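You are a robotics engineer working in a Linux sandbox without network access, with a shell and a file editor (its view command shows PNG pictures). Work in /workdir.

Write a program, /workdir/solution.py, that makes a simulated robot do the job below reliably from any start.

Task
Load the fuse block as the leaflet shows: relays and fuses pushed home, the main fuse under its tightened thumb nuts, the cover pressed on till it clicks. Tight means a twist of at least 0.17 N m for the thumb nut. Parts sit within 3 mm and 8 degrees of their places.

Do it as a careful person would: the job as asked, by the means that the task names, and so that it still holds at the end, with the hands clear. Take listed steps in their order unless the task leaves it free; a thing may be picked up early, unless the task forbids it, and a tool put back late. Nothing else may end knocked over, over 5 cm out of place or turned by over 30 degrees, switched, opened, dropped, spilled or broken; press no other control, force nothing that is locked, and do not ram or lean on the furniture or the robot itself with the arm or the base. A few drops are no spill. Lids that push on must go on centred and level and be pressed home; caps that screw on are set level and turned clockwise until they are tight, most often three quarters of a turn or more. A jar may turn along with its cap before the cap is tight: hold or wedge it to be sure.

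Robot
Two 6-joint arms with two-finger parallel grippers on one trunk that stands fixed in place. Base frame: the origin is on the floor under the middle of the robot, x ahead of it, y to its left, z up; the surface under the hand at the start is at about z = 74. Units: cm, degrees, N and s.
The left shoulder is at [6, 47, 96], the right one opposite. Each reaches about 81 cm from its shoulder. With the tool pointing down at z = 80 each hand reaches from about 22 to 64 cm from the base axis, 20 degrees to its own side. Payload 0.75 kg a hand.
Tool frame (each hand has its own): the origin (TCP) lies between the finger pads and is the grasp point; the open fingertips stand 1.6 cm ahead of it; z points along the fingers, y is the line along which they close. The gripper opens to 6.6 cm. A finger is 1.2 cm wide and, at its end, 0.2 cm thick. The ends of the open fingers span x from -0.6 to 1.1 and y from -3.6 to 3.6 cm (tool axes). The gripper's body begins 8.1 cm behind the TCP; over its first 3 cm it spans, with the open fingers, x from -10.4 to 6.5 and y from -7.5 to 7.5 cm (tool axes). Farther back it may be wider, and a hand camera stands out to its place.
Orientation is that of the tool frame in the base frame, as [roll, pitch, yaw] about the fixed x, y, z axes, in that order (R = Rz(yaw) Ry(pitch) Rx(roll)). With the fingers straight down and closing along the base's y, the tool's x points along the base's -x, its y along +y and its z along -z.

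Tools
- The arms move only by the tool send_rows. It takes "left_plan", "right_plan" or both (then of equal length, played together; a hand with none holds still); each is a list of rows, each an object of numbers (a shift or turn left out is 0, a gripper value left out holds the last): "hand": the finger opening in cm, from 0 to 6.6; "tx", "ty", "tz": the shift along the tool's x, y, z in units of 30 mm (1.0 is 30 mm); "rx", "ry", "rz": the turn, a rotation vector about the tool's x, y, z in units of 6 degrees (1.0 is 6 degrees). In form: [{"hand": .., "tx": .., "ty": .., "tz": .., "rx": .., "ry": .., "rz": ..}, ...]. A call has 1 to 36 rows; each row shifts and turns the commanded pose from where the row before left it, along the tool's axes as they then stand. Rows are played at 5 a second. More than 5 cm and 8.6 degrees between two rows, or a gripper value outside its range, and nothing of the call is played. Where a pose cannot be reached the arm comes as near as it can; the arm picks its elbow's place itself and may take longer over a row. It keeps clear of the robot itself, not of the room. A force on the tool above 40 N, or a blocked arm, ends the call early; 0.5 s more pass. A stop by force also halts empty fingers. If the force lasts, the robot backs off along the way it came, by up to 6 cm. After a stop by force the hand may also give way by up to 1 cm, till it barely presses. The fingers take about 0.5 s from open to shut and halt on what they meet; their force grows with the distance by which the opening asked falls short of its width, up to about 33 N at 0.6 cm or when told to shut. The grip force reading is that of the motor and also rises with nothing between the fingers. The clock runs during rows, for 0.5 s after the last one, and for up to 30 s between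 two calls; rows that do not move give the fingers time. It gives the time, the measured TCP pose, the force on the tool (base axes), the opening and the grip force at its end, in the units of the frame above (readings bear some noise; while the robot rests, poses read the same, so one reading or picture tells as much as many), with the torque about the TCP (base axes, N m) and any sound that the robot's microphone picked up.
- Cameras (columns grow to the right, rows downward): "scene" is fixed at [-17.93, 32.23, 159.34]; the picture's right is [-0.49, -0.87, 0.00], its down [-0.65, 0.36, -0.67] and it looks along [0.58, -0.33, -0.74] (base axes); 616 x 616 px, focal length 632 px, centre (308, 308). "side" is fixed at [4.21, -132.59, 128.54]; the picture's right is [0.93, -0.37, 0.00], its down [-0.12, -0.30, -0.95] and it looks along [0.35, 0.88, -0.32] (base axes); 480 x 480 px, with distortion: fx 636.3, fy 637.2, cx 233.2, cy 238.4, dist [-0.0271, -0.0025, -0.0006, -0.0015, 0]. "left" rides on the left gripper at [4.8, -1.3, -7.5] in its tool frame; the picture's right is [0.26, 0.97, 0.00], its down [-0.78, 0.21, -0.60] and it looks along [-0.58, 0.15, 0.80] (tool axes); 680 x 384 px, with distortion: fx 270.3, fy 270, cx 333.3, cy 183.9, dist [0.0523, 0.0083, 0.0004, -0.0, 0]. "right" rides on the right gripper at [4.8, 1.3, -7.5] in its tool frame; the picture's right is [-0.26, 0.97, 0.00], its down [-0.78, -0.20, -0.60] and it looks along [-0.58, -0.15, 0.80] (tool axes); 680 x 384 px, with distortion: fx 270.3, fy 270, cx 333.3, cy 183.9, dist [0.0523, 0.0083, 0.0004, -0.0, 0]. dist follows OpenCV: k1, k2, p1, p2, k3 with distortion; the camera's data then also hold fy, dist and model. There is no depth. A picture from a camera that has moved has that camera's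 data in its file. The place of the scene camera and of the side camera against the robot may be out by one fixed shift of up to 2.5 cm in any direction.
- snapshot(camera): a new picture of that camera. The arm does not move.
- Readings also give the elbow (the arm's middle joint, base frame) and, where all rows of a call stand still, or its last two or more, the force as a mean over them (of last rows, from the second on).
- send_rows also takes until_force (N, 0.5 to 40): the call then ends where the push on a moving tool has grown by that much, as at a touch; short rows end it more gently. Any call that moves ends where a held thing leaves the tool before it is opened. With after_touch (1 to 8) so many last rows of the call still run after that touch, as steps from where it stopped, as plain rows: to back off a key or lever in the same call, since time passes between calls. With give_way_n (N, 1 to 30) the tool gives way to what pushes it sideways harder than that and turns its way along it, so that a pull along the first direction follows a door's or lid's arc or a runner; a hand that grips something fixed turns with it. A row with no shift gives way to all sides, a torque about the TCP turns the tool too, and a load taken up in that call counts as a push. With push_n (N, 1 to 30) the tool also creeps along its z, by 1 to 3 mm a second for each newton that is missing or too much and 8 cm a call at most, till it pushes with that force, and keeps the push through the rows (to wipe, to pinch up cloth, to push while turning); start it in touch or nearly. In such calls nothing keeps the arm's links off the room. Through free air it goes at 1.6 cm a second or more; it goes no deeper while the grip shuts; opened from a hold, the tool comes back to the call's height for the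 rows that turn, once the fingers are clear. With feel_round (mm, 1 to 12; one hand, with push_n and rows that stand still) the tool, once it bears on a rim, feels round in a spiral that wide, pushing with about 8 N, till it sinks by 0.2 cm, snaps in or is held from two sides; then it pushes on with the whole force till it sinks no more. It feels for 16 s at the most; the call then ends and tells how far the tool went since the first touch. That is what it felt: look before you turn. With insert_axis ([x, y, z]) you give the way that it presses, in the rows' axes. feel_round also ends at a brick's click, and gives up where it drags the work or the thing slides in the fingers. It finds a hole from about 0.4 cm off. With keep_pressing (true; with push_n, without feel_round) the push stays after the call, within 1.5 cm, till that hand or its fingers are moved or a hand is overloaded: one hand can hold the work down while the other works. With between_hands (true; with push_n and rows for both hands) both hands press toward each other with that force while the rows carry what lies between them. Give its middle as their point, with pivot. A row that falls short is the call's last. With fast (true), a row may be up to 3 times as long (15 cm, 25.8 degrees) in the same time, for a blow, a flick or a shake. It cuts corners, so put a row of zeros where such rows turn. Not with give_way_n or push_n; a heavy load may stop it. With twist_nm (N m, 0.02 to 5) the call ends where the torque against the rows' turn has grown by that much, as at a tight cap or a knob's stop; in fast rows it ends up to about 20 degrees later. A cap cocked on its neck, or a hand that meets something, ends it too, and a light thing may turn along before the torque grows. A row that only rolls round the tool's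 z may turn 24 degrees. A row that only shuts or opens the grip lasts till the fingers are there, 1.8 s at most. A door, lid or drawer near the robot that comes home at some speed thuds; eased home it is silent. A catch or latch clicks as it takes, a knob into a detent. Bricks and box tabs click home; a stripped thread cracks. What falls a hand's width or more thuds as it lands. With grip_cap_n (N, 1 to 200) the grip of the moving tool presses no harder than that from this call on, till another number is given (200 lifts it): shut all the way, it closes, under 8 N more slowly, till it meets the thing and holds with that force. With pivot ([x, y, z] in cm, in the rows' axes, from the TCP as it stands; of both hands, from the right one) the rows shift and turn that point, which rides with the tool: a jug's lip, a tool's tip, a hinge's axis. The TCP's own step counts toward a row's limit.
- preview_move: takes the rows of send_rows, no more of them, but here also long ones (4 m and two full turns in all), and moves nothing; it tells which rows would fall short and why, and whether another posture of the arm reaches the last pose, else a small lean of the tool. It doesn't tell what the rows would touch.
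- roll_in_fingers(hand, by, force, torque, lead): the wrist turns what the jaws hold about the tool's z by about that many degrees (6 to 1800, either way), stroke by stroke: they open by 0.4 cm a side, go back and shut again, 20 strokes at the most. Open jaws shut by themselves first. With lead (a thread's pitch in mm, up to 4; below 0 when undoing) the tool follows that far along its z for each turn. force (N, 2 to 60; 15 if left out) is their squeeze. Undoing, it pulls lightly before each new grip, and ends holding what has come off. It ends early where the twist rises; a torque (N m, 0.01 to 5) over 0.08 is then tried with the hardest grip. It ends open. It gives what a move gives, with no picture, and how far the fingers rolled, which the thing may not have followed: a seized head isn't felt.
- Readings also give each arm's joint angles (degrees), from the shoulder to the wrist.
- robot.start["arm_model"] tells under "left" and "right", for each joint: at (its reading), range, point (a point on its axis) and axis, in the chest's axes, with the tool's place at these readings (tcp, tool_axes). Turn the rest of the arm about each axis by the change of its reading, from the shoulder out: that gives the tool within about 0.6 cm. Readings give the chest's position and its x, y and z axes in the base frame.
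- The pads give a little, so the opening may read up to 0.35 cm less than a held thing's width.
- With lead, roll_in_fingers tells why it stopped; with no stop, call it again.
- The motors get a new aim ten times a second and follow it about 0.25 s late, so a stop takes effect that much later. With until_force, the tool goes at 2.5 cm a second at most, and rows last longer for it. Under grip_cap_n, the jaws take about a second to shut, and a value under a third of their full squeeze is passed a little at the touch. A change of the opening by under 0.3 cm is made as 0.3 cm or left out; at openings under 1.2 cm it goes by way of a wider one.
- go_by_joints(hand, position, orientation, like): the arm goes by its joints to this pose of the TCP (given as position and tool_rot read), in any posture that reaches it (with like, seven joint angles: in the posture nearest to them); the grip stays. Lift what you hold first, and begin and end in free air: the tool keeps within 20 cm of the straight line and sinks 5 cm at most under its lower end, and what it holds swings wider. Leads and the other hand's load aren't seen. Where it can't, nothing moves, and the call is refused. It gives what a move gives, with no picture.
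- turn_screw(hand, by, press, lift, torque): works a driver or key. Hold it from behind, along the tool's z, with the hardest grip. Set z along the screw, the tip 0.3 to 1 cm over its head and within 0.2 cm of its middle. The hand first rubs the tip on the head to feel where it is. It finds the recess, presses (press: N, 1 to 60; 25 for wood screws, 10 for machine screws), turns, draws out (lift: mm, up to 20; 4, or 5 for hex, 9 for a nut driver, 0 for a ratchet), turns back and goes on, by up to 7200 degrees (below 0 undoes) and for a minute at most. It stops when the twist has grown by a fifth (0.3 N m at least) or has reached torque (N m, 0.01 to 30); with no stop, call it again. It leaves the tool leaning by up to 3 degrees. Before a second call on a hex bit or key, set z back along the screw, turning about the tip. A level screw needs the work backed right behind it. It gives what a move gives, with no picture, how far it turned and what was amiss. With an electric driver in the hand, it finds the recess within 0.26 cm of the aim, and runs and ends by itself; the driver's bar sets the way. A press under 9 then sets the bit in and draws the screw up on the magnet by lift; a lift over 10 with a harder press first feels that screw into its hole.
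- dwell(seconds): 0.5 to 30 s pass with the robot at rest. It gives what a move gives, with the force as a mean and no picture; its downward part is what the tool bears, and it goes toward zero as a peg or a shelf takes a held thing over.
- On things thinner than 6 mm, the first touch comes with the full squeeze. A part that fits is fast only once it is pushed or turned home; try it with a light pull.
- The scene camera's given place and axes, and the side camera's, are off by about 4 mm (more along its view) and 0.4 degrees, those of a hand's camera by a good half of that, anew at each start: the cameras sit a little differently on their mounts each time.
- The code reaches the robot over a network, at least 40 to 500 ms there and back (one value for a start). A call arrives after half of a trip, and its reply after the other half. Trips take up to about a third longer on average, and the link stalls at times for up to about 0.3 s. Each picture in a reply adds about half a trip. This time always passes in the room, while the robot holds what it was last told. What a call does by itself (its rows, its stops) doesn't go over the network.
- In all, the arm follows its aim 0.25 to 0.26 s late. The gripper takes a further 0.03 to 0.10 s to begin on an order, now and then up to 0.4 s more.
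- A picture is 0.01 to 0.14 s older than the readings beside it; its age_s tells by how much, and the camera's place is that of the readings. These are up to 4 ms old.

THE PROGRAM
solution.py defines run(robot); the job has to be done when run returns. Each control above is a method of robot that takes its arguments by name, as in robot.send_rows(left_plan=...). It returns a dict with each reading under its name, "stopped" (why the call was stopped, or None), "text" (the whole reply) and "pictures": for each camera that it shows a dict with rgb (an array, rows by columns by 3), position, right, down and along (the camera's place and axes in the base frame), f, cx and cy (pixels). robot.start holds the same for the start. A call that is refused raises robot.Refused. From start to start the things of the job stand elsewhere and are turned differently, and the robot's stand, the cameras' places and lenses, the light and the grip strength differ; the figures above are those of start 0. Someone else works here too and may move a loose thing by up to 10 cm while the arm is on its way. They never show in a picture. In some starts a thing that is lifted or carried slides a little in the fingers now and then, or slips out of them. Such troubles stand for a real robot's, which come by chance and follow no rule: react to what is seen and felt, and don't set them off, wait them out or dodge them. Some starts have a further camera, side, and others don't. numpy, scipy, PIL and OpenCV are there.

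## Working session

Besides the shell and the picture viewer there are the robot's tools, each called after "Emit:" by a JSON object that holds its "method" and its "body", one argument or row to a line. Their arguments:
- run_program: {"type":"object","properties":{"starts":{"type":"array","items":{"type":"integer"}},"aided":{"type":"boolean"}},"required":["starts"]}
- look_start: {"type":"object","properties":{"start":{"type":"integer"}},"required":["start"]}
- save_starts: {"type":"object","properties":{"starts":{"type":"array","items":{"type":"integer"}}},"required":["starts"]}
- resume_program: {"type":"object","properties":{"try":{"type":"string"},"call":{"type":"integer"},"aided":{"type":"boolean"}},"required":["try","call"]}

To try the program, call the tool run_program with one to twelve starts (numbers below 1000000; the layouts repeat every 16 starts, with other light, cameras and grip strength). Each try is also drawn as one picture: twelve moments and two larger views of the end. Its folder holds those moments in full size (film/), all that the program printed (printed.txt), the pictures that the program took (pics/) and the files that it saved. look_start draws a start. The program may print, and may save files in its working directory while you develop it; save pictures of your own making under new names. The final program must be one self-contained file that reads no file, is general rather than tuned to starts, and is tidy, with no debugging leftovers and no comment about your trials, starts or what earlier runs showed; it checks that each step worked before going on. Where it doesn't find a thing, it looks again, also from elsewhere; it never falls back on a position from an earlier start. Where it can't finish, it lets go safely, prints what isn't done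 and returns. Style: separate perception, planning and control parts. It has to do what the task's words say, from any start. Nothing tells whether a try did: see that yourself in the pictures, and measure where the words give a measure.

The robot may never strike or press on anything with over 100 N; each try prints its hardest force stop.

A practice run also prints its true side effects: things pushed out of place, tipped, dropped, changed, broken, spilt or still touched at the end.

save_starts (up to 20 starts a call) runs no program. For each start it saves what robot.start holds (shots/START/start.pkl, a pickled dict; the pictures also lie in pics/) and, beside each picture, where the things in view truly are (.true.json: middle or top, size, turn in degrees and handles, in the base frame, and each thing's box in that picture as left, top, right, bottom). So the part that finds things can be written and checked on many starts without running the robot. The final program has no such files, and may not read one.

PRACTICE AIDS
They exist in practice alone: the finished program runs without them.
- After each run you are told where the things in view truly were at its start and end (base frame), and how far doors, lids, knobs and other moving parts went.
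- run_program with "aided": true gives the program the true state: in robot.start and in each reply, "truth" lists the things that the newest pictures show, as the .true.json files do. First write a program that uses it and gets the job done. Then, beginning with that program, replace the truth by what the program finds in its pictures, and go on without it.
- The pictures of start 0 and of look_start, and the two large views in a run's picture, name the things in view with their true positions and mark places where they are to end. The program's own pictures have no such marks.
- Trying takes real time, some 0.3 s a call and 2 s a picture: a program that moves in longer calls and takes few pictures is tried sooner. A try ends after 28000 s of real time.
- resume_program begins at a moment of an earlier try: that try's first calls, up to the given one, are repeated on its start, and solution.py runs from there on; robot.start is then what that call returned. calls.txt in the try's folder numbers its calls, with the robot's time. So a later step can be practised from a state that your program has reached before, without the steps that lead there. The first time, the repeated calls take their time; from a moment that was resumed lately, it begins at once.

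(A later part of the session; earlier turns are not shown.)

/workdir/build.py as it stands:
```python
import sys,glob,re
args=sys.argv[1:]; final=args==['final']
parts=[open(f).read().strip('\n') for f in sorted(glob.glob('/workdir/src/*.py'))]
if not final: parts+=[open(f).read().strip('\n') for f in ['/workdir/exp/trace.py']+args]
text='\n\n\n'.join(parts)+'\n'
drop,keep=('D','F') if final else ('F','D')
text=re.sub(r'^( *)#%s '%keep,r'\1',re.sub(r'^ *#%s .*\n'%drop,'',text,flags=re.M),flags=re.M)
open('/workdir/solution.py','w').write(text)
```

Emit:
{"method": "run_program", "body": {
  "starts": [88,89,90,91,92,93,94,95,96,97,98,99],
  "aided": false
}}

```text
start 88: the program ran to its end; ended at 1646 s after 1160 calls; force stops 0; side effects: none; picture: runs/040_start88/film.png
truly, at the start (base frame, cm): main fuse middle [44.3, -23.5, 74.7], turned -75.0 degrees; large relay middle [40.2, 34.0, 76.5], turned 99.0 degrees; large relay middle [39.3, 39.4, 76.5], turned 99.0 degrees; large relay middle [41.0, 28.6, 76.5], turned 99.0 degrees; small relay middle [41.8, 23.1, 76.5], turned 99.0 degrees; small relay middle [36.9, 16.8, 76.5], turned 99.0 degrees; small relay middle [36.1, 22.3, 76.5], turned 99.0 degrees; small relay middle [42.7, 17.7, 76.5], turned 99.0 degrees; maxi fuse middle [30.5, 27.0, 76.2], turned 99.0 degrees; maxi fuse middle [34.4, 33.1, 76.2], turned 99.0 degrees; maxi fuse middle [28.9, 37.8, 76.2], turned 99.0 degrees; maxi fuse middle [32.2, 16.1, 76.2], turned 99.0 degrees; maxi fuse middle [29.7, 32.4, 76.2], turned 99.0 degrees; maxi fuse middle [33.6, 38.6, 76.2], turned 99.0 degrees; maxi fuse middle [31.4, 21.5, 76.2], turned 99.0 degrees; maxi fuse middle [35.3, 27.7, 76.2], turned 99.0 degrees
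truly, at the end (base frame, cm): main fuse middle [47.7, -11.5, 79.8], turned -91.0 degrees; large relay middle [53.3, 4.5, 79.2], turned 90.0 degrees; large relay middle [53.3, -0.1, 79.2], turned 90.0 degrees; large relay middle [53.3, -4.7, 79.2], turned 90.0 degrees; small relay middle [48.9, 4.8, 79.3], turned 90.0 degrees; small relay middle [48.9, -2.0, 79.3], turned 90.0 degrees; small relay middle [48.9, 1.4, 79.3], turned 90.0 degrees; small relay middle [48.9, -5.4, 79.3], turned 90.0 degrees; maxi fuse middle [45.1, 4.8, 78.9], turned 90.0 degrees; maxi fuse middle [45.1, 1.4, 78.9], turned 90.0 degrees; maxi fuse middle [45.1, -2.0, 79.0], turned 90.0 degrees; maxi fuse middle [45.1, -5.4, 79.0], turned 90.0 degrees; maxi fuse middle [41.9, 4.8, 78.9], turned 90.0 degrees; maxi fuse middle [41.9, 1.4, 78.9], turned 90.0 degrees; maxi fuse middle [41.9, -2.0, 79.0], turned 90.0 degrees; maxi fuse middle [41.9, -5.4, 78.9], turned 90.0 degrees
The nut on the far stud is tightened to 0.38 N m.
The nut on the near stud is tightened to 0.30 N m.
The fuse block is loaded and closed.

start 89: the program ran to its end; ended at 1968 s after 1155 calls; force stops 0; side effects: none; picture: runs/040_start89/film.png
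truly, at the start (base frame, cm): main fuse middle [41.6, -25.8, 74.7], turned -86.0 degrees; large relay middle [43.9, 32.4, 76.5], turned 97.0 degrees; large relay middle [43.3, 37.8, 76.5], turned 97.0 degrees; large relay middle [44.6, 26.9, 76.5], turned 97.0 degrees; small relay middle [45.2, 21.4, 76.5], turned 97.0 degrees; small relay middle [40.1, 15.3, 76.5], turned 97.0 degrees; small relay middle [39.4, 20.8, 76.5], turned 97.0 degrees; small relay middle [45.8, 16.0, 76.5], turned 97.0 degrees; maxi fuse middle [34.0, 25.7, 76.2], turned 97.0 degrees; maxi fuse middle [38.2, 31.7, 76.2], turned 97.0 degrees; maxi fuse middle [32.8, 36.6, 76.2], turned 97.0 degrees; maxi fuse middle [35.3, 14.8, 76.2], turned 97.0 degrees; maxi fuse middle [33.4, 31.2, 76.2], turned 97.0 degrees; maxi fuse middle [37.6, 37.2, 76.2], turned 97.0 degrees; maxi fuse middle [34.7, 20.2, 76.2], turned 97.0 degrees; maxi fuse middle [38.8, 26.2, 76.2], turned 97.0 degrees
truly, at the end (base frame, cm): main fuse middle [47.6, -11.6, 79.8], turned -91.0 degrees; large relay middle [53.3, 4.5, 79.2], turned 90.0 degrees; large relay middle [53.3, -0.1, 79.2], turned 90.0 degrees; large relay middle [53.3, -4.7, 79.2], turned 90.0 degrees; small relay middle [48.9, 4.8, 79.3], turned 90.0 degrees; small relay middle [48.9, -2.0, 79.3], turned 90.0 degrees; small relay middle [48.9, 1.4, 79.3], turned 90.0 degrees; small relay middle [48.9, -5.4, 79.3], turned 90.0 degrees; maxi fuse middle [45.1, 4.8, 79.0], turned 90.0 degrees; maxi fuse middle [45.1, 1.4, 79.0], turned 90.0 degrees; maxi fuse middle [45.1, -2.0, 79.0], turned 90.0 degrees; maxi fuse middle [45.1, -5.4, 79.0], turned 90.0 degrees; maxi fuse middle [41.9, 4.8, 79.0], turned 90.0 degrees; maxi fuse middle [41.9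, 1.4, 79.0], turned 90.0 degrees; maxi fuse middle [41.9, -2.0, 79.0], turned 90.0 degrees; maxi fuse middle [41.9, -5.4, 78.9], turned 90.0 degrees
The nut on the far stud is tightened to 0.38 N m.
The nut on the near stud is tightened to 0.34 N m.
The fuse block is loaded and closed.

start 90: the program ran to its end; ended at 1707 s after 1120 calls; force stops 1, the hardest at 40 N; side effects: none; picture: runs/040_start90/film.png
truly, at the start (base frame, cm): main fuse middle [29.8, -14.4, 74.7], turned -89.0 degrees; large relay middle [47.6, 33.6, 76.5], turned 94.0 degrees; large relay middle [47.2, 39.1, 76.5], turned 94.0 degrees; large relay middle [48.0, 28.1, 76.5], turned 94.0 degrees; small relay middle [48.4, 22.6, 76.5], turned 94.0 degrees; small relay middle [43.0, 16.7, 76.5], turned 94.0 degrees; small relay middle [42.6, 22.2, 76.5], turned 94.0 degrees; small relay middle [48.8, 17.1, 76.5], turned 94.0 degrees; maxi fuse middle [37.4, 27.4, 76.2], turned 94.0 degrees; maxi fuse middle [41.8, 33.2, 76.2], turned 94.0 degrees; maxi fuse middle [36.7, 38.3, 76.2], turned 94.0 degrees; maxi fuse middle [38.2, 16.4, 76.2], turned 94.0 degrees; maxi fuse middle [37.0, 32.8, 76.2], turned 94.0 degrees; maxi fuse middle [41.5, 38.7, 76.2], turned 94.0 degrees; maxi fuse middle [37.8, 21.9, 76.2], turned 94.0 degrees; maxi fuse middle [42.2, 27.7, 76.2], turned 94.0 degrees
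truly, at the end (base frame, cm): main fuse middle [47.7, -11.6, 79.8], turned -90.0 degrees; large relay middle [53.3, 4.5, 79.2], turned 90.0 degrees; large relay middle [53.3, -0.1, 79.3], turned 90.0 degrees; large relay middle [53.3, -4.7, 79.2], turned 90.0 degrees; small relay middle [48.9, 4.8, 79.3], turned 90.0 degrees; small relay middle [48.9, -2.0, 79.3], turned 90.0 degrees; small relay middle [48.9, 1.4, 79.3], turned 90.0 degrees; small relay middle [48.9, -5.4, 79.3], turned 90.0 degrees; maxi fuse middle [45.1, 4.8, 79.0], turned 90.0 degrees; maxi fuse middle [45.1, 1.4, 78.9], turned 90.0 degrees; maxi fuse middle [45.1, -2.0, 78.9], turned 90.0 degrees; maxi fuse middle [45.1, -5.4, 78.9], turned 90.0 degrees; maxi fuse middle [41.9, 4.8, 79.0], turned 90.0 degrees; maxi fuse middle [41.9, 1.4, 78.9], turned 90.0 degrees; maxi fuse middle [41.9, -2.0, 78.9], turned 90.0 degrees; maxi fuse middle [41.9, -5.4, 79.0], turned 90.0 degrees
The nut on the far stud is tightened to 0.29 N m.
The nut on the near stud is tightened to 0.32 N m.
The fuse block is loaded and closed.

start 91: the program ran to its end; ended at 1790 s after 1157 calls; force stops 0; side effects: none; picture: runs/040_start91/film.png
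truly, at the start (base frame, cm): main fuse middle [39.0, -24.8, 74.7], turned -107.0 degrees; large relay middle [51.6, 31.7, 76.5], turned 93.0 degrees; large relay middle [51.3, 37.2, 76.5], turned 93.0 degrees; large relay middle [51.9, 26.2, 76.5], turned 93.0 degrees; small relay middle [52.3, 20.7, 76.5], turned 93.0 degrees; small relay middle [46.8, 14.9, 76.5], turned 93.0 degrees; small relay middle [46.5, 20.4, 76.5], turned 93.0 degrees; small relay middle [52.6, 15.2, 76.5], turned 93.0 degrees; maxi fuse middle [41.4, 25.6, 76.2], turned 93.0 degrees; maxi fuse middle [45.8, 31.3, 76.2], turned 93.0 degrees; maxi fuse middle [40.7, 36.6, 76.2], turned 93.0 degrees; maxi fuse middle [42.0, 14.6, 76.2], turned 93.0 degrees; maxi fuse middle [41.0, 31.1, 76.2], turned 93.0 degrees; maxi fuse middle [45.5, 36.8, 76.2], turned 93.0 degrees; maxi fuse middle [41.7, 20.1, 76.2], turned 93.0 degrees; maxi fuse middle [46.2, 25.9, 76.2], turned 93.0 degrees
truly, at the end (base frame, cm): main fuse middle [47.6, -11.5, 79.8], turned -91.0 degrees; large relay middle [53.3, 4.5, 79.2], turned 90.0 degrees; large relay middle [53.3, -0.1, 79.2], turned 90.0 degrees; large relay middle [53.3, -4.7, 79.2], turned 90.0 degrees; small relay middle [48.9, 4.8, 79.3], turned 90.0 degrees; small relay middle [48.9, -2.0, 79.3], turned 90.0 degrees; small relay middle [48.9, 1.4, 79.3], turned 90.0 degrees; small relay middle [48.9, -5.4, 79.3], turned 90.0 degrees; maxi fuse middle [45.1, 4.8, 79.0], turned 90.0 degrees; maxi fuse middle [45.1, 1.4, 79.0], turned 90.0 degrees; maxi fuse middle [45.1, -2.0, 78.9], turned 90.0 degrees; maxi fuse middle [45.1, -5.4, 78.9], turned 90.0 degrees; maxi fuse middle [41.9, 4.8, 78.9], turned 90.0 degrees; maxi fuse middle [41.9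, 1.4, 78.9], turned 90.0 degrees; maxi fuse middle [41.9, -2.0, 78.9], turned 90.0 degrees; maxi fuse middle [41.9, -5.4, 79.0], turned 90.0 degrees
The nut on the far stud is tightened to 0.38 N m.
The nut on the near stud is tightened to 0.39 N m.
The fuse block is loaded and closed.

start 92: the program ran to its end; ended at 1939 s after 1168 calls; force stops 0; side effects: none; picture: runs/040_start92/film.png
truly, at the start (base frame, cm): main fuse middle [41.2, -20.8, 74.7], turned -94.0 degrees; large relay middle [45.9, 38.3, 76.5], turned 114.0 degrees; large relay middle [43.7, 43.3, 76.5], turned 114.0 degrees; large relay middle [48.1, 33.3, 76.5], turned 114.0 degrees; small relay middle [50.3, 28.2, 76.5], turned 114.0 degrees; small relay middle [47.3, 20.9, 76.5], turned 114.0 degrees; small relay middle [45.0, 25.9, 76.5], turned 114.0 degrees; small relay middle [52.6, 23.2, 76.5], turned 114.0 degrees; maxi fuse middle [38.4, 29.0, 76.2], turned 114.0 degrees; maxi fuse middle [40.6, 35.9, 76.2], turned 114.0 degrees; maxi fuse middle [34.0, 39.0, 76.2], turned 114.0 degrees; maxi fuse middle [42.9, 18.9, 76.2], turned 114.0 degrees; maxi fuse middle [36.2, 34.0, 76.2], turned 114.0 degrees; maxi fuse middle [38.4, 41.0, 76.2], turned 114.0 degrees; maxi fuse middle [40.6, 23.9, 76.2], turned 114.0 degrees; maxi fuse middle [42.8, 30.9, 76.2], turned 114.0 degrees
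truly, at the end (base frame, cm): main fuse middle [47.7, -11.5, 79.8], turned -90.0 degrees; large relay middle [53.3, 4.5, 79.2], turned 90.0 degrees; large relay middle [53.3, -0.1, 79.2], turned 90.0 degrees; large relay middle [53.3, -4.7, 79.2], turned 90.0 degrees; small relay middle [48.9, 4.8, 79.3], turned 90.0 degrees; small relay middle [48.9, -2.0, 79.3], turned 91.0 degrees; small relay middle [48.9, 1.4, 79.3], turned 90.0 degrees; small relay middle [48.9, -5.4, 79.3], turned 90.0 degrees; maxi fuse middle [45.1, 4.8, 78.9], turned 90.0 degrees; maxi fuse middle [45.1, 1.4, 78.9], turned 90.0 degrees; maxi fuse middle [45.1, -2.0, 78.9], turned 90.0 degrees; maxi fuse middle [45.1, -5.4, 78.9], turned 90.0 degrees; maxi fuse middle [41.9, 4.8, 78.9], turned 90.0 degrees; maxi fuse middle [41.9, 1.4, 78.9], turned 90.0 degrees; maxi fuse middle [41.9, -2.0, 78.9], turned 90.0 degrees; maxi fuse middle [41.9, -5.4, 79.0], turned 90.0 degrees
The nut on the far stud is tightened to 0.36 N m.
The nut on the near stud is tightened to 0.39 N m.
The fuse block is loaded and closed.

start 93: the program ran to its end; ended at 1635 s after 1153 calls; force stops 0; side effects: none; picture: runs/040_start93/film.png
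truly, at the start (base frame, cm): main fuse middle [30.0, -10.9, 74.7], turned -107.0 degrees; large relay middle [43.3, 36.5, 76.5], turned 117.0 degrees; large relay middle [40.8, 41.4, 76.5], turned 117.0 degrees; large relay middle [45.7, 31.6, 76.5], turned 117.0 degrees; small relay middle [48.2, 26.7, 76.5], turned 117.0 degrees; small relay middle [45.6, 19.2, 76.5], turned 117.0 degrees; small relay middle [43.1, 24.1, 76.5], turned 117.0 degrees; small relay middle [50.7, 21.8, 76.5], turned 117.0 degrees; maxi fuse middle [36.3, 26.8, 76.2], turned 117.0 degrees; maxi fuse middle [38.1, 33.9, 76.2], turned 117.0 degrees; maxi fuse middle [31.3, 36.6, 76.2], turned 117.0 degrees; maxi fuse middle [41.3, 17.0, 76.2], turned 117.0 degrees; maxi fuse middle [33.8, 31.7, 76.2], turned 117.0 degrees; maxi fuse middle [35.6, 38.8, 76.2], turned 117.0 degrees; maxi fuse middle [38.8, 21.9, 76.2], turned 117.0 degrees; maxi fuse middle [40.6, 29.0, 76.2], turned 117.0 degrees
truly, at the end (base frame, cm): main fuse middle [47.7, -11.5, 79.8], turned -90.0 degrees; large relay middle [53.3, 4.5, 79.2], turned 90.0 degrees; large relay middle [53.3, -0.1, 79.2], turned 90.0 degrees; large relay middle [53.3, -4.7, 79.2], turned 90.0 degrees; small relay middle [48.9, 4.8, 79.3], turned 90.0 degrees; small relay middle [48.9, -2.0, 79.3], turned 90.0 degrees; small relay middle [48.9, 1.4, 79.3], turned 90.0 degrees; small relay middle [48.9, -5.4, 79.3], turned 90.0 degrees; maxi fuse middle [45.1, 4.8, 78.9], turned 90.0 degrees; maxi fuse middle [45.1, 1.4, 79.0], turned 90.0 degrees; maxi fuse middle [45.1, -2.0, 79.0], turned 90.0 degrees; maxi fuse middle [45.1, -5.4, 78.9], turned 90.0 degrees; maxi fuse middle [41.9, 4.8, 78.9], turned 90.0 degrees; maxi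 fuse middle [41.9, 1.4, 79.0], turned 90.0 degrees; maxi fuse middle [41.9, -2.0, 78.9], turned 90.0 degrees; maxi fuse middle [41.9, -5.4, 78.9], turned 90.0 degrees
The nut on the far stud is tightened to 0.39 N m.
The nut on the near stud is tightened to 0.30 N m.
The fuse block is loaded and closed.

start 94: the program ran to its end; ended at 1775 s after 1130 calls; force stops 0; side effects: none; picture: runs/040_start94/film.png
truly, at the start (base frame, cm): main fuse middle [53.8, -26.7, 74.7], turned -81.0 degrees; large relay middle [43.6, 34.3, 76.5], turned 95.0 degrees; large relay middle [43.2, 39.8, 76.5], turned 95.0 degrees; large relay middle [44.1, 28.9, 76.5], turned 95.0 degrees; small relay middle [44.6, 23.4, 76.5], turned 95.0 degrees; small relay middle [39.4, 17.4, 76.5], turned 95.0 degrees; small relay middle [38.9, 22.9, 76.5], turned 95.0 degrees; small relay middle [45.1, 17.9, 76.5], turned 95.0 degrees; maxi fuse middle [33.6, 27.9, 76.2], turned 95.0 degrees; maxi fuse middle [37.9, 33.8, 76.2], turned 95.0 degrees; maxi fuse middle [32.6, 38.9, 76.2], turned 95.0 degrees; maxi fuse middle [34.6, 16.9, 76.2], turned 95.0 degrees; maxi fuse middle [33.1, 33.4, 76.2], turned 95.0 degrees; maxi fuse middle [37.4, 39.3, 76.2], turned 95.0 degrees; maxi fuse middle [34.1, 22.4, 76.2], turned 95.0 degrees; maxi fuse middle [38.4, 28.3, 76.2], turned 95.0 degrees
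truly, at the end (base frame, cm): main fuse middle [47.7, -11.6, 79.8], turned -91.0 degrees; large relay middle [53.3, 4.5, 79.2], turned 90.0 degrees; large relay middle [53.3, -0.1, 79.2], turned 90.0 degrees; large relay middle [53.4, -4.7, 79.2], turned 90.0 degrees; small relay middle [48.9, 4.8, 79.3], turned 90.0 degrees; small relay middle [49.0, -2.0, 79.2], turned 90.0 degrees; small relay middle [48.9, 1.4, 79.3], turned 90.0 degrees; small relay middle [49.0, -5.4, 79.3], turned 90.0 degrees; maxi fuse middle [45.1, 4.8, 79.0], turned 90.0 degrees; maxi fuse middle [45.1, 1.4, 78.9], turned 90.0 degrees; maxi fuse middle [45.1, -2.0, 79.0], turned 90.0 degrees; maxi fuse middle [45.2, -5.4, 78.9], turned 90.0 degrees; maxi fuse middle [41.9, 4.8, 78.9], turned 90.0 degrees; maxi fuse middle [41.9, 1.4, 79.0], turned 90.0 degrees; maxi fuse middle [41.9, -2.0, 79.0], turned 90.0 degrees; maxi fuse middle [42.0, -5.4, 78.9], turned 90.0 degrees
The nut on the far stud is tightened to 0.33 N m.
The nut on the near stud is tightened to 0.32 N m.
The fuse block is loaded and closed.

start 95: the program ran to its end; ended at 1657 s after 1112 calls; force stops 0; side effects: none; picture: runs/040_start95/film.png
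truly, at the start (base frame, cm): main fuse middle [30.9, -20.7, 74.7], turned -112.0 degrees; large relay middle [54.2, 36.1, 76.5], turned 100.0 degrees; large relay middle [53.3, 41.5, 76.5], turned 100.0 degrees; large relay middle [55.1, 30.6, 76.5], turned 100.0 degrees; small relay middle [56.0, 25.2, 76.5], turned 100.0 degrees; small relay middle [51.2, 18.8, 76.5], turned 100.0 degrees; small relay middle [50.3, 24.2, 76.5], turned 100.0 degrees; small relay middle [56.9, 19.8, 76.5], turned 100.0 degrees; maxi fuse middle [44.7, 28.9, 76.2], turned 100.0 degrees; maxi fuse middle [48.5, 35.1, 76.2], turned 100.0 degrees; maxi fuse middle [42.8, 39.7, 76.2], turned 100.0 degrees; maxi fuse middle [46.5, 18.0, 76.2], turned 100.0 degrees; maxi fuse middle [43.7, 34.3, 76.2], turned 100.0 degrees; maxi fuse middle [47.6, 40.5, 76.2], turned 100.0 degrees; maxi fuse middle [45.6, 23.5, 76.2], turned 100.0 degrees; maxi fuse middle [49.4, 29.7, 76.2], turned 100.0 degrees
truly, at the end (base frame, cm): main fuse middle [47.7, -11.5, 79.8], turned -90.0 degrees; large relay middle [53.3, 4.5, 79.2], turned 90.0 degrees; large relay middle [53.3, -0.1, 79.2], turned 91.0 degrees; large relay middle [53.3, -4.7, 79.2], turned 90.0 degrees; small relay middle [48.9, 4.8, 79.3], turned 90.0 degrees; small relay middle [48.9, -2.0, 79.3], turned 90.0 degrees; small relay middle [48.9, 1.4, 79.3], turned 90.0 degrees; small relay middle [48.9, -5.4, 79.3], turned 90.0 degrees; maxi fuse middle [45.1, 4.8, 79.0], turned 90.0 degrees; maxi fuse middle [45.1, 1.4, 79.0], turned 90.0 degrees; maxi fuse middle [45.1, -2.0, 78.9], turned 90.0 degrees; maxi fuse middle [45.1, -5.4, 78.9], turned 90.0 degrees; maxi fuse middle [41.9, 4.8, 79.0], turned 90.0 degrees; maxi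 fuse middle [41.9, 1.4, 79.0], turned 90.0 degrees; maxi fuse middle [41.9, -2.0, 78.9], turned 90.0 degrees; maxi fuse middle [41.9, -5.4, 79.0], turned 90.0 degrees
The nut on the far stud is tightened to 0.29 N m.
The nut on the near stud is tightened to 0.31 N m.
The fuse block is loaded and closed.

start 96: the program ran to its end; ended at 1597 s after 1115 calls; force stops 0; side effects: none; picture: runs/040_start96/film.png
truly, at the start (base frame, cm): main fuse middle [53.6, -22.5, 74.7], turned -109.0 degrees; large relay middle [47.0, 34.6, 76.5], turned 91.0 degrees; large relay middle [47.0, 40.1, 76.5], turned 91.0 degrees; large relay middle [47.1, 29.1, 76.5], turned 91.0 degrees; small relay middle [47.1, 23.6, 76.5], turned 91.0 degrees; small relay middle [41.4, 18.1, 76.5], turned 91.0 degrees; small relay middle [41.3, 23.6, 76.5], turned 91.0 degrees; small relay middle [47.2, 18.1, 76.5], turned 91.0 degrees; maxi fuse middle [36.5, 29.0, 76.2], turned 91.0 degrees; maxi fuse middle [41.2, 34.6, 76.2], turned 91.0 degrees; maxi fuse middle [36.4, 40.0, 76.2], turned 91.0 degrees; maxi fuse middle [36.6, 18.0, 76.2], turned 91.0 degrees; maxi fuse middle [36.4, 34.5, 76.2], turned 91.0 degrees; maxi fuse middle [41.2, 40.1, 76.2], turned 91.0 degrees; maxi fuse middle [36.5, 23.5, 76.2], turned 91.0 degrees; maxi fuse middle [41.3, 29.1, 76.2], turned 91.0 degrees
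truly, at the end (base frame, cm): main fuse middle [47.7, -11.5, 79.8], turned -91.0 degrees; large relay middle [53.3, 4.5, 79.2], turned 90.0 degrees; large relay middle [53.3, -0.1, 79.2], turned 90.0 degrees; large relay middle [53.3, -4.7, 79.2], turned 90.0 degrees; small relay middle [48.9, 4.8, 79.3], turned 90.0 degrees; small relay middle [48.9, -2.0, 79.3], turned 90.0 degrees; small relay middle [48.9, 1.4, 79.3], turned 90.0 degrees; small relay middle [48.9, -5.4, 79.3], turned 90.0 degrees; maxi fuse middle [45.1, 4.9, 79.0], turned 90.0 degrees; maxi fuse middle [45.1, 1.5, 78.9], turned 90.0 degrees; maxi fuse middle [45.1, -1.9, 79.0], turned 90.0 degrees; maxi fuse middle [45.1, -5.3, 78.9], turned 90.0 degrees; maxi fuse middle [41.9, 4.9, 79.0], turned 90.0 degrees; maxi fuse middle [41.9, 1.4, 78.9], turned 90.0 degrees; maxi fuse middle [41.9, -2.0, 78.9], turned 90.0 degrees; maxi fuse middle [41.9, -5.4, 78.9], turned 90.0 degrees
The nut on the far stud is tightened to 0.32 N m.
The nut on the near stud is tightened to 0.33 N m.
The fuse block is loaded and closed.

start 97: the program ran to its end; ended at 1950 s after 1131 calls; force stops 0; side effects: none; picture: runs/040_start97/film.png
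truly, at the start (base frame, cm): main fuse middle [51.8, -22.1, 74.7], turned -61.0 degrees; large relay middle [53.3, 36.2, 76.5], turned 83.0 degrees; large relay middle [54.0, 41.7, 76.5], turned 83.0 degrees; large relay middle [52.6, 30.8, 76.5], turned 83.0 degrees; small relay middle [51.9, 25.3, 76.5], turned 83.0 degrees; small relay middle [45.5, 20.6, 76.5], turned 83.0 degrees; small relay middle [46.2, 26.0, 76.5], turned 83.0 degrees; small relay middle [51.3, 19.8, 76.5], turned 83.0 degrees; maxi fuse middle [42.1, 32.1, 76.2], turned 83.0 degrees; maxi fuse middle [47.6, 36.9, 76.2], turned 83.0 degrees; maxi fuse middle [43.5, 43.0, 76.2], turned 83.0 degrees; maxi fuse middle [40.7, 21.2, 76.2], turned 83.0 degrees; maxi fuse middle [42.8, 37.5, 76.2], turned 83.0 degrees; maxi fuse middle [48.3, 42.4, 76.2], turned 83.0 degrees; maxi fuse middle [41.4, 26.6, 76.2], turned 83.0 degrees; maxi fuse middle [46.9, 31.5, 76.2], turned 83.0 degrees
truly, at the end (base frame, cm): main fuse middle [47.7, -11.5, 79.8], turned -91.0 degrees; large relay middle [53.3, 4.5, 79.2], turned 90.0 degrees; large relay middle [53.3, -0.1, 79.2], turned 90.0 degrees; large relay middle [53.3, -4.7, 79.2], turned 90.0 degrees; small relay middle [48.9, 4.8, 79.2], turned 90.0 degrees; small relay middle [48.9, -2.0, 79.3], turned 90.0 degrees; small relay middle [48.9, 1.4, 79.3], turned 90.0 degrees; small relay middle [48.9, -5.4, 79.3], turned 90.0 degrees; maxi fuse middle [45.1, 4.8, 78.9], turned 90.0 degrees; maxi fuse middle [45.1, 1.4, 78.9], turned 90.0 degrees; maxi fuse middle [45.1, -2.0, 78.9], turned 90.0 degrees; maxi fuse middle [45.1, -5.4, 79.0], turned 90.0 degrees; maxi fuse middle [41.9, 4.8, 78.9], turned 90.0 degrees; maxi fuse middle [41.9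, 1.4, 79.0], turned 90.0 degrees; maxi fuse middle [41.9, -2.0, 79.0], turned 90.0 degrees; maxi fuse middle [41.9, -5.4, 78.9], turned 90.0 degrees
The nut on the far stud is tightened to 0.33 N m.
The nut on the near stud is tightened to 0.35 N m.
The fuse block is loaded and closed.

start 98: the program ran to its end; ended at 1802 s after 1174 calls; force stops 1, the hardest at 40 N; side effects: none; picture: runs/040_start98/film.png
truly, at the start (base frame, cm): main fuse middle [54.9, -21.7, 74.7], turned -110.0 degrees; large relay middle [50.9, 38.3, 76.5], turned 122.0 degrees; large relay middle [47.9, 43.0, 76.5], turned 122.0 degrees; large relay middle [53.8, 33.7, 76.5], turned 122.0 degrees; small relay middle [56.7, 29.0, 76.5], turned 122.0 degrees; small relay middle [54.8, 21.3, 76.5], turned 122.0 degrees; small relay middle [51.8, 25.9, 76.5], turned 122.0 degrees; small relay middle [59.7, 24.4, 76.5], turned 122.0 degrees; maxi fuse middle [44.8, 28.0, 76.2], turned 122.0 degrees; maxi fuse middle [46.0, 35.2, 76.2], turned 122.0 degrees; maxi fuse middle [39.0, 37.3, 76.2], turned 122.0 degrees; maxi fuse middle [50.7, 18.7, 76.2], turned 122.0 degrees; maxi fuse middle [41.9, 32.7, 76.2], turned 122.0 degrees; maxi fuse middle [43.0, 39.9, 76.2], turned 122.0 degrees; maxi fuse middle [47.8, 23.4, 76.2], turned 122.0 degrees; maxi fuse middle [48.9, 30.6, 76.2], turned 122.0 degrees
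truly, at the end (base frame, cm): main fuse middle [47.6, -11.6, 79.8], turned -91.0 degrees; large relay middle [53.3, 4.5, 79.2], turned 90.0 degrees; large relay middle [53.3, -0.1, 79.2], turned 90.0 degrees; large relay middle [53.3, -4.7, 79.2], turned 90.0 degrees; small relay middle [48.9, 4.8, 79.3], turned 90.0 degrees; small relay middle [48.9, -2.0, 79.3], turned 90.0 degrees; small relay middle [48.9, 1.4, 79.3], turned 90.0 degrees; small relay middle [48.9, -5.4, 79.3], turned 90.0 degrees; maxi fuse middle [45.1, 4.8, 79.0], turned 90.0 degrees; maxi fuse middle [45.1, 1.4, 78.9], turned 90.0 degrees; maxi fuse middle [45.1, -2.0, 79.0], turned 90.0 degrees; maxi fuse middle [45.1, -5.4, 79.0], turned 90.0 degrees; maxi fuse middle [41.9, 4.8, 79.0], turned 90.0 degrees; maxi fuse middle [41.9, 1.4, 79.0], turned 90.0 degrees; maxi fuse middle [41.9, -2.0, 79.1], turned 90.0 degrees; maxi fuse middle [41.9, -5.4, 79.0], turned 90.0 degrees
The nut on the far stud is tightened to 0.34 N m.
The nut on the near stud is tightened to 0.36 N m.
The fuse block is loaded and closed.

start 99: the program ran to its end; ended at 1739 s after 1113 calls; force stops 0; side effects: none; picture: runs/040_start99/film.png
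truly, at the start (base frame, cm): main fuse middle [42.7, -24.7, 74.7], turned -105.0 degrees; large relay middle [39.8, 31.1, 76.5], turned 92.0 degrees; large relay middle [39.6, 36.6, 76.5], turned 92.0 degrees; large relay middle [39.9, 25.6, 76.5], turned 92.0 degrees; small relay middle [40.1, 20.1, 76.5], turned 92.0 degrees; small relay middle [34.4, 14.5, 76.5], turned 92.0 degrees; small relay middle [34.3, 20.0, 76.5], turned 92.0 degrees; small relay middle [40.2, 14.6, 76.5], turned 92.0 degrees; maxi fuse middle [29.3, 25.3, 76.2], turned 92.0 degrees; maxi fuse middle [34.0, 31.0, 76.2], turned 92.0 degrees; maxi fuse middle [29.0, 36.3, 76.2], turned 92.0 degrees; maxi fuse middle [29.6, 14.4, 76.2], turned 92.0 degrees; maxi fuse middle [29.2, 30.8, 76.2], turned 92.0 degrees; maxi fuse middle [33.8, 36.5, 76.2], turned 92.0 degrees; maxi fuse middle [29.5, 19.8, 76.2], turned 92.0 degrees; maxi fuse middle [34.1, 25.5, 76.2], turned 92.0 degrees
truly, at the end (base frame, cm): main fuse middle [47.8, -11.5, 79.8], turned -91.0 degrees; large relay middle [53.3, 4.5, 79.2], turned 90.0 degrees; large relay middle [53.3, -0.1, 79.2], turned 90.0 degrees; large relay middle [53.3, -4.7, 79.2], turned 90.0 degrees; small relay middle [48.9, 4.8, 79.3], turned 90.0 degrees; small relay middle [48.9, -2.0, 79.3], turned 90.0 degrees; small relay middle [48.9, 1.4, 79.3], turned 90.0 degrees; small relay middle [48.9, -5.4, 79.3], turned 90.0 degrees; maxi fuse middle [45.1, 4.8, 78.9], turned 90.0 degrees; maxi fuse middle [45.1, 1.4, 78.9], turned 90.0 degrees; maxi fuse middle [45.1, -2.0, 78.9], turned 90.0 degrees; maxi fuse middle [45.1, -5.4, 78.9], turned 90.0 degrees; maxi fuse middle [41.9, 4.8, 78.9], turned 90.0 degrees; maxi fuse middle [41.9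, 1.4, 79.0], turned 90.0 degrees; maxi fuse middle [41.9, -2.0, 79.0], turned 90.0 degrees; maxi fuse middle [41.9, -5.4, 78.9], turned 90.0 degrees
The nut on the far stud is tightened to 0.36 N m.
The nut on the near stud is tightened to 0.34 N m.
The fuse block is loaded and closed.
```

```bash
cd /workdir && cp solution.py /tmp/sol_run040.py && python3 build.py final && cmp solution.py /tmp/sol_run040.py && echo same; ls runs/040_start90 runs/040_start90/film; for s in 88 89 90 91 92 93 94 95 96 97 98 99; do echo "== $s"; cat runs/040_start$s/printed.txt | cut -c1-200; done; head -5 runs/040_start90/calls.txt | cut -c1-300; tail -12 runs/040_start90/calls.txt | cut -c1-300; grep -n -i "stop" runs/040_start90/calls.txt | head | cut -c1-300; grep -n -i "stop" runs/040_start98/calls.txt | head | cut -c1-300
```

```text
same
runs/040_start90:
calls.txt
film
film.png
pics
printed.txt
solution.py

runs/040_start90/film:
00_0s.png
01_52s.png
02_98s.png
03_162s.png
04_255s.png
05_390s.png
06_601s.png
07_742s.png
08_919s.png
09_1132s.png
10_1394s.png
11_1707s.png
== 88
The nut on the far stud is tightened to 0.38 N m.
The nut on the near stud is tightened to 0.30 N m.
The fuse block is loaded and closed.
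== 89
The nut on the far stud is tightened to 0.38 N m.
The nut on the near stud is tightened to 0.34 N m.
The fuse block is loaded and closed.
== 90
The nut on the far stud is tightened to 0.29 N m.
The nut on the near stud is tightened to 0.32 N m.
The fuse block is loaded and closed.
== 91
The nut on the far stud is tightened to 0.38 N m.
The nut on the near stud is tightened to 0.39 N m.
The fuse block is loaded and closed.
== 92
The nut on the far stud is tightened to 0.36 N m.
The nut on the near stud is tightened to 0.39 N m.
The fuse block is loaded and closed.
== 93
The nut on the far stud is tightened to 0.39 N m.
The nut on the near stud is tightened to 0.30 N m.
The fuse block is loaded and closed.
== 94
The nut on the far stud is tightened to 0.33 N m.
The nut on the near stud is tightened to 0.32 N m.
The fuse block is loaded and closed.
== 95
The nut on the far stud is tightened to 0.29 N m.
The nut on the near stud is tightened to 0.31 N m.
The fuse block is loaded and closed.
== 96
The nut on the far stud is tightened to 0.32 N m.
The nut on the near stud is tightened to 0.33 N m.
The fuse block is loaded and closed.
== 97
The nut on the far stud is tightened to 0.33 N m.
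The nut on the near stud is tightened to 0.35 N m.
The fuse block is loaded and closed.
== 98
The nut on the far stud is tightened to 0.34 N m.
The nut on the near stud is tightened to 0.36 N m.
The fuse block is loaded and closed.
== 99
The nut on the far stud is tightened to 0.36 N m.
The nut on the near stud is tightened to 0.34 N m.
The fuse block is loaded and closed.
1 2.1 s go_by_joints
2 3.8 s go_by_joints
3 7.8 s send_rows
4 9.5 s send_rows
5 9.6 s snapshot
1109 1691.3 s send_rows
1110 1691.5 s snapshot
1111 1693.1 s send_rows
1112 1693.2 s snapshot
1113 1694.9 s send_rows
1114 1695.0 s snapshot
1115 1696.5 s send_rows
1116 1698.1 s send_rows
1117 1700.6 s send_rows
1118 1702.2 s send_rows
1119 1703.3 s send_rows
1120 1707.3 s send_rows
```

View /workdir/runs/040_start90/film.png

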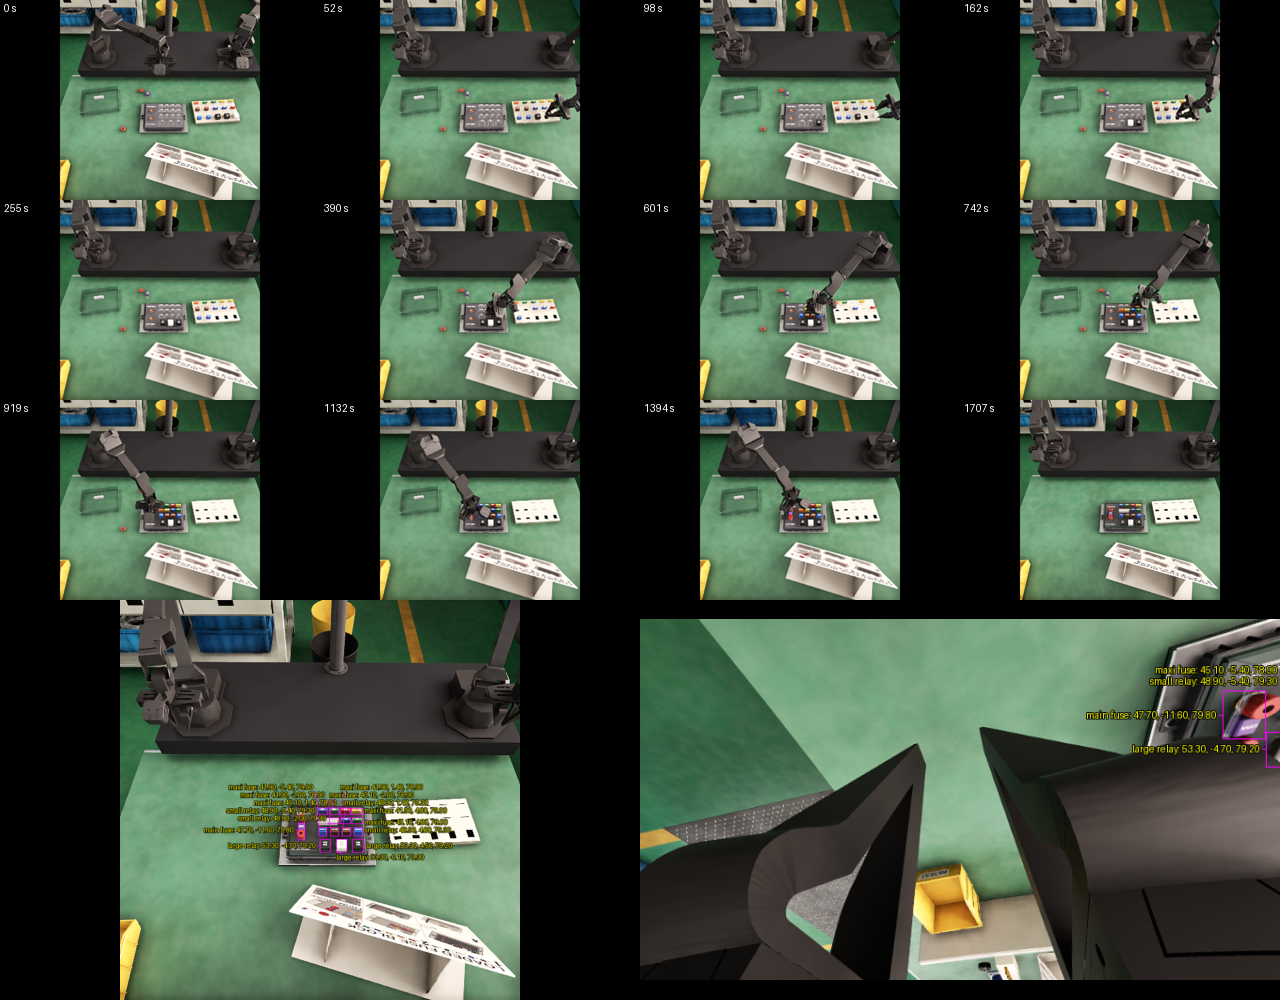

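```bash
cd /workdir && mkdir -p /tmp/chk && python3 - <<'E'
import glob,cv2,numpy as np
tiles=[];hands=[]
for s in range(88,100):
    f=sorted(glob.glob(f'runs/040_start{s}/film/*.png'))[-1]
    im=cv2.imread(f); h,w=im.shape[:2]
    c=im[int(.42*h):int(.74*h),int(.30*w):int(.74*w)]
    c=cv2.resize(c,(440,320),interpolation=cv2.INTER_CUBIC); cv2.putText(c,str(s),(5,22),0,.7,(0,255,255),2); tiles.append(c)
    p=sorted(glob.glob(f'runs/040_start{s}/pics/*right*.png')+glob.glob(f'runs/040_start{s}/pics/*right*.jpg'),key=lambda x:int(x.split('/')[-1].split('_')[0]))
    print(s,im.shape,len(p),p[-1] if p else None)
    if p:
        c=cv2.resize(cv2.imread(p[-1]),(510,288),interpolation=cv2.INTER_AREA); cv2.putText(c,str(s),(5,22),0,.7,(0,255,255),2); hands.append(c)
cv2.imwrite('/tmp/chk/ends.png',np.vstack([np.hstack(tiles[i:i+3]) for i in range(0,12,3)]))
if len(hands)==12: cv2.imwrite('/tmp/chk/hands.png',np.vstack([np.hstack(hands[i:i+3]) for i in range(0,12,3)]))
E
```

```text
88 (400, 640, 3) 102 runs/040_start88/pics/1221_right.png
89 (400, 640, 3) 104 runs/040_start89/pics/1218_right.png
90 (400, 640, 3) 106 runs/040_start90/pics/1181_right.png
91 (400, 640, 3) 109 runs/040_start91/pics/1220_right.png
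92 (400, 640, 3) 105 runs/040_start92/pics/1233_right.png
93 (400, 640, 3) 108 runs/040_start93/pics/1214_right.png
94 (400, 640, 3) 106 runs/040_start94/pics/1193_right.png
95 (400, 640, 3) 103 runs/040_start95/pics/1174_right.png
96 (400, 640, 3) 103 runs/040_start96/pics/1175_right.png
97 (400, 640, 3) 106 runs/040_start97/pics/1194_right.png
98 (400, 640, 3) 103 runs/040_start98/pics/1238_right.png
99 (400, 640, 3) 103 runs/040_start99/pics/1175_right.png
```

View /tmp/chk/ends.png

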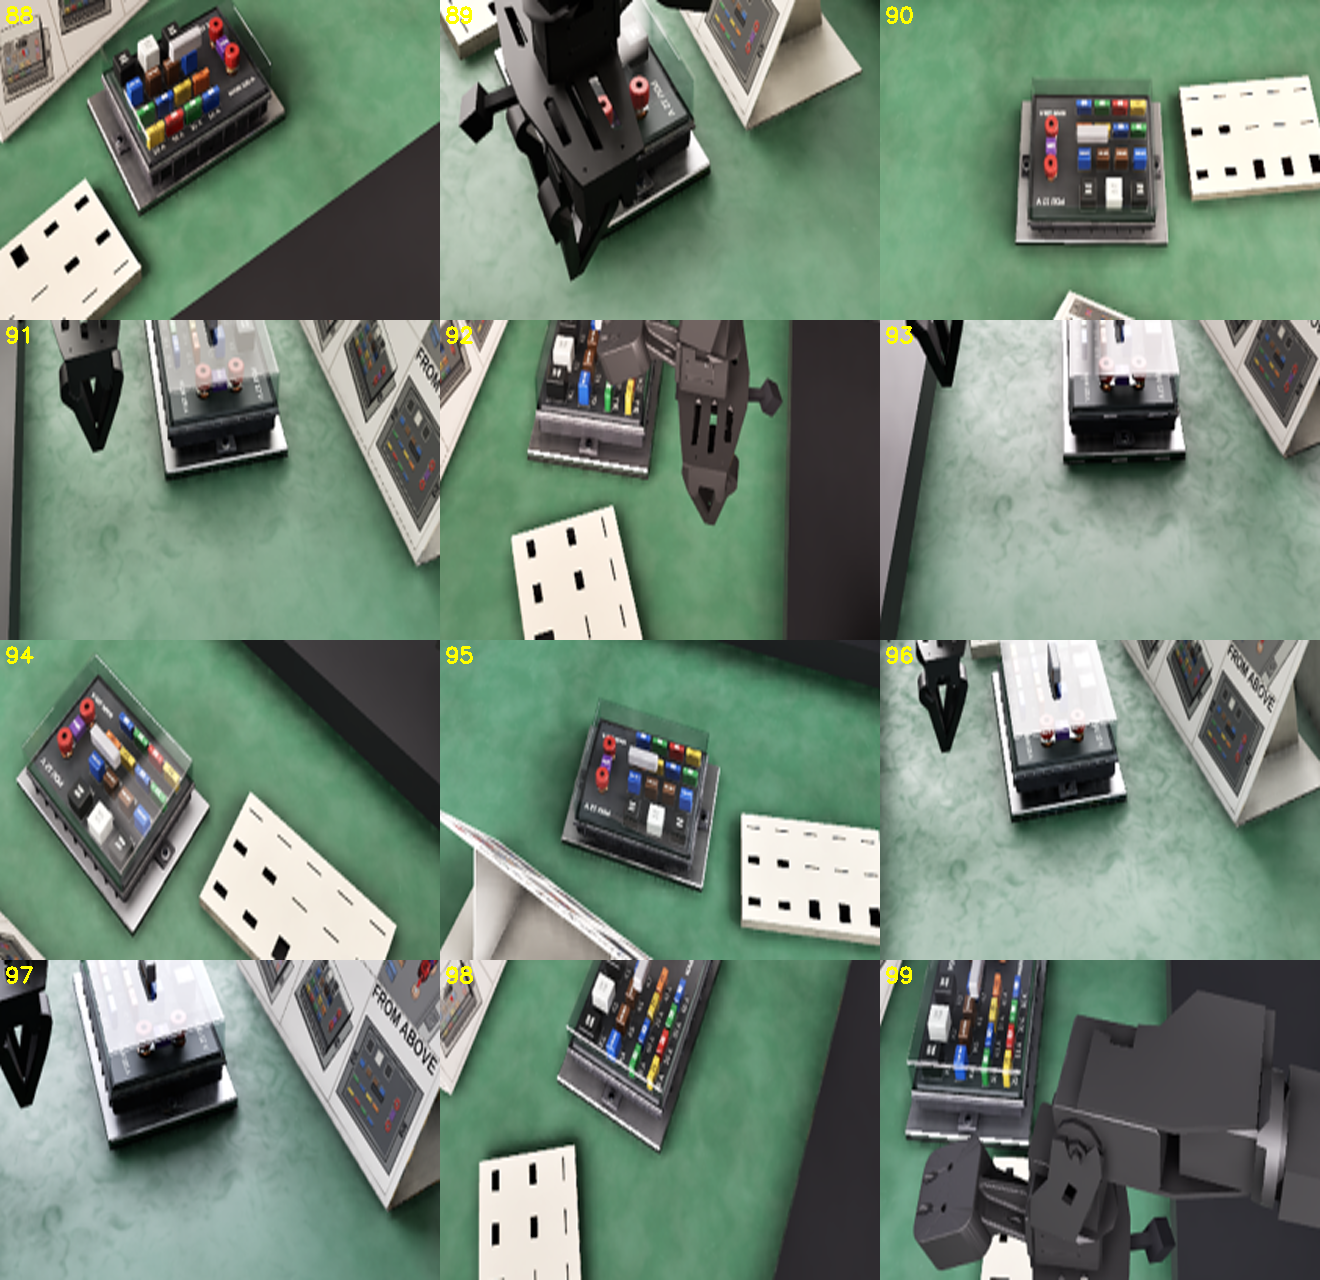

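View /tmp/chk/hands.png

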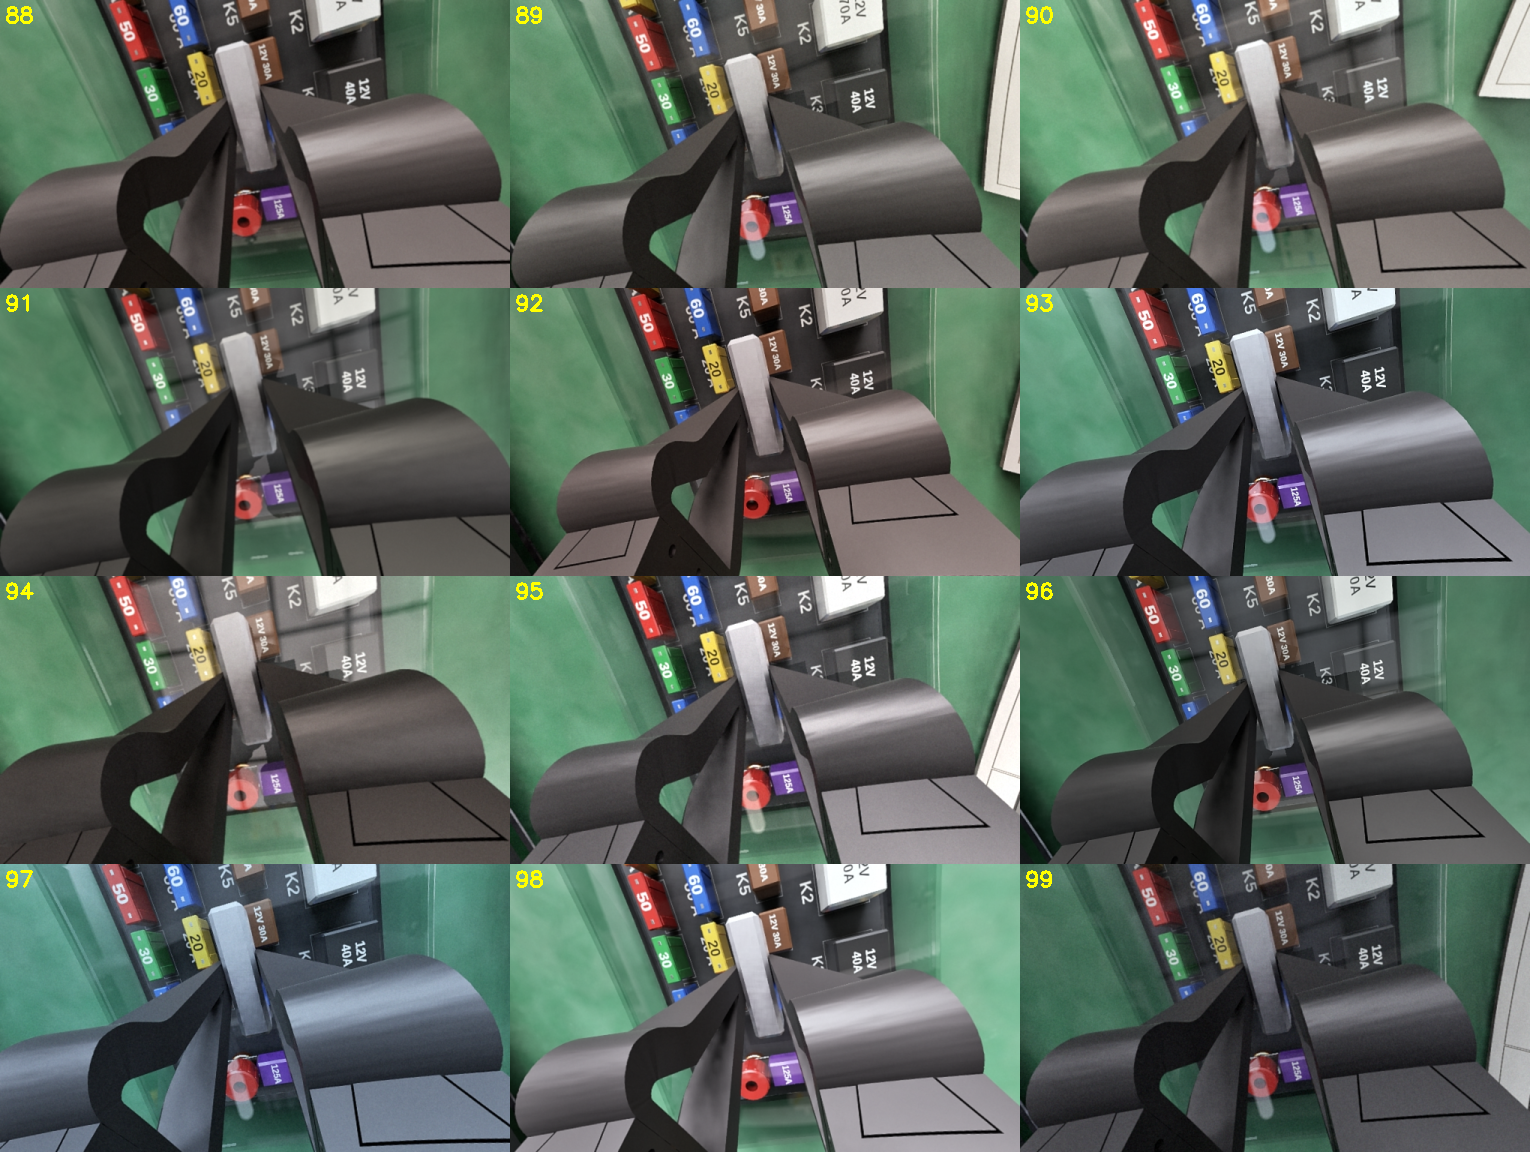

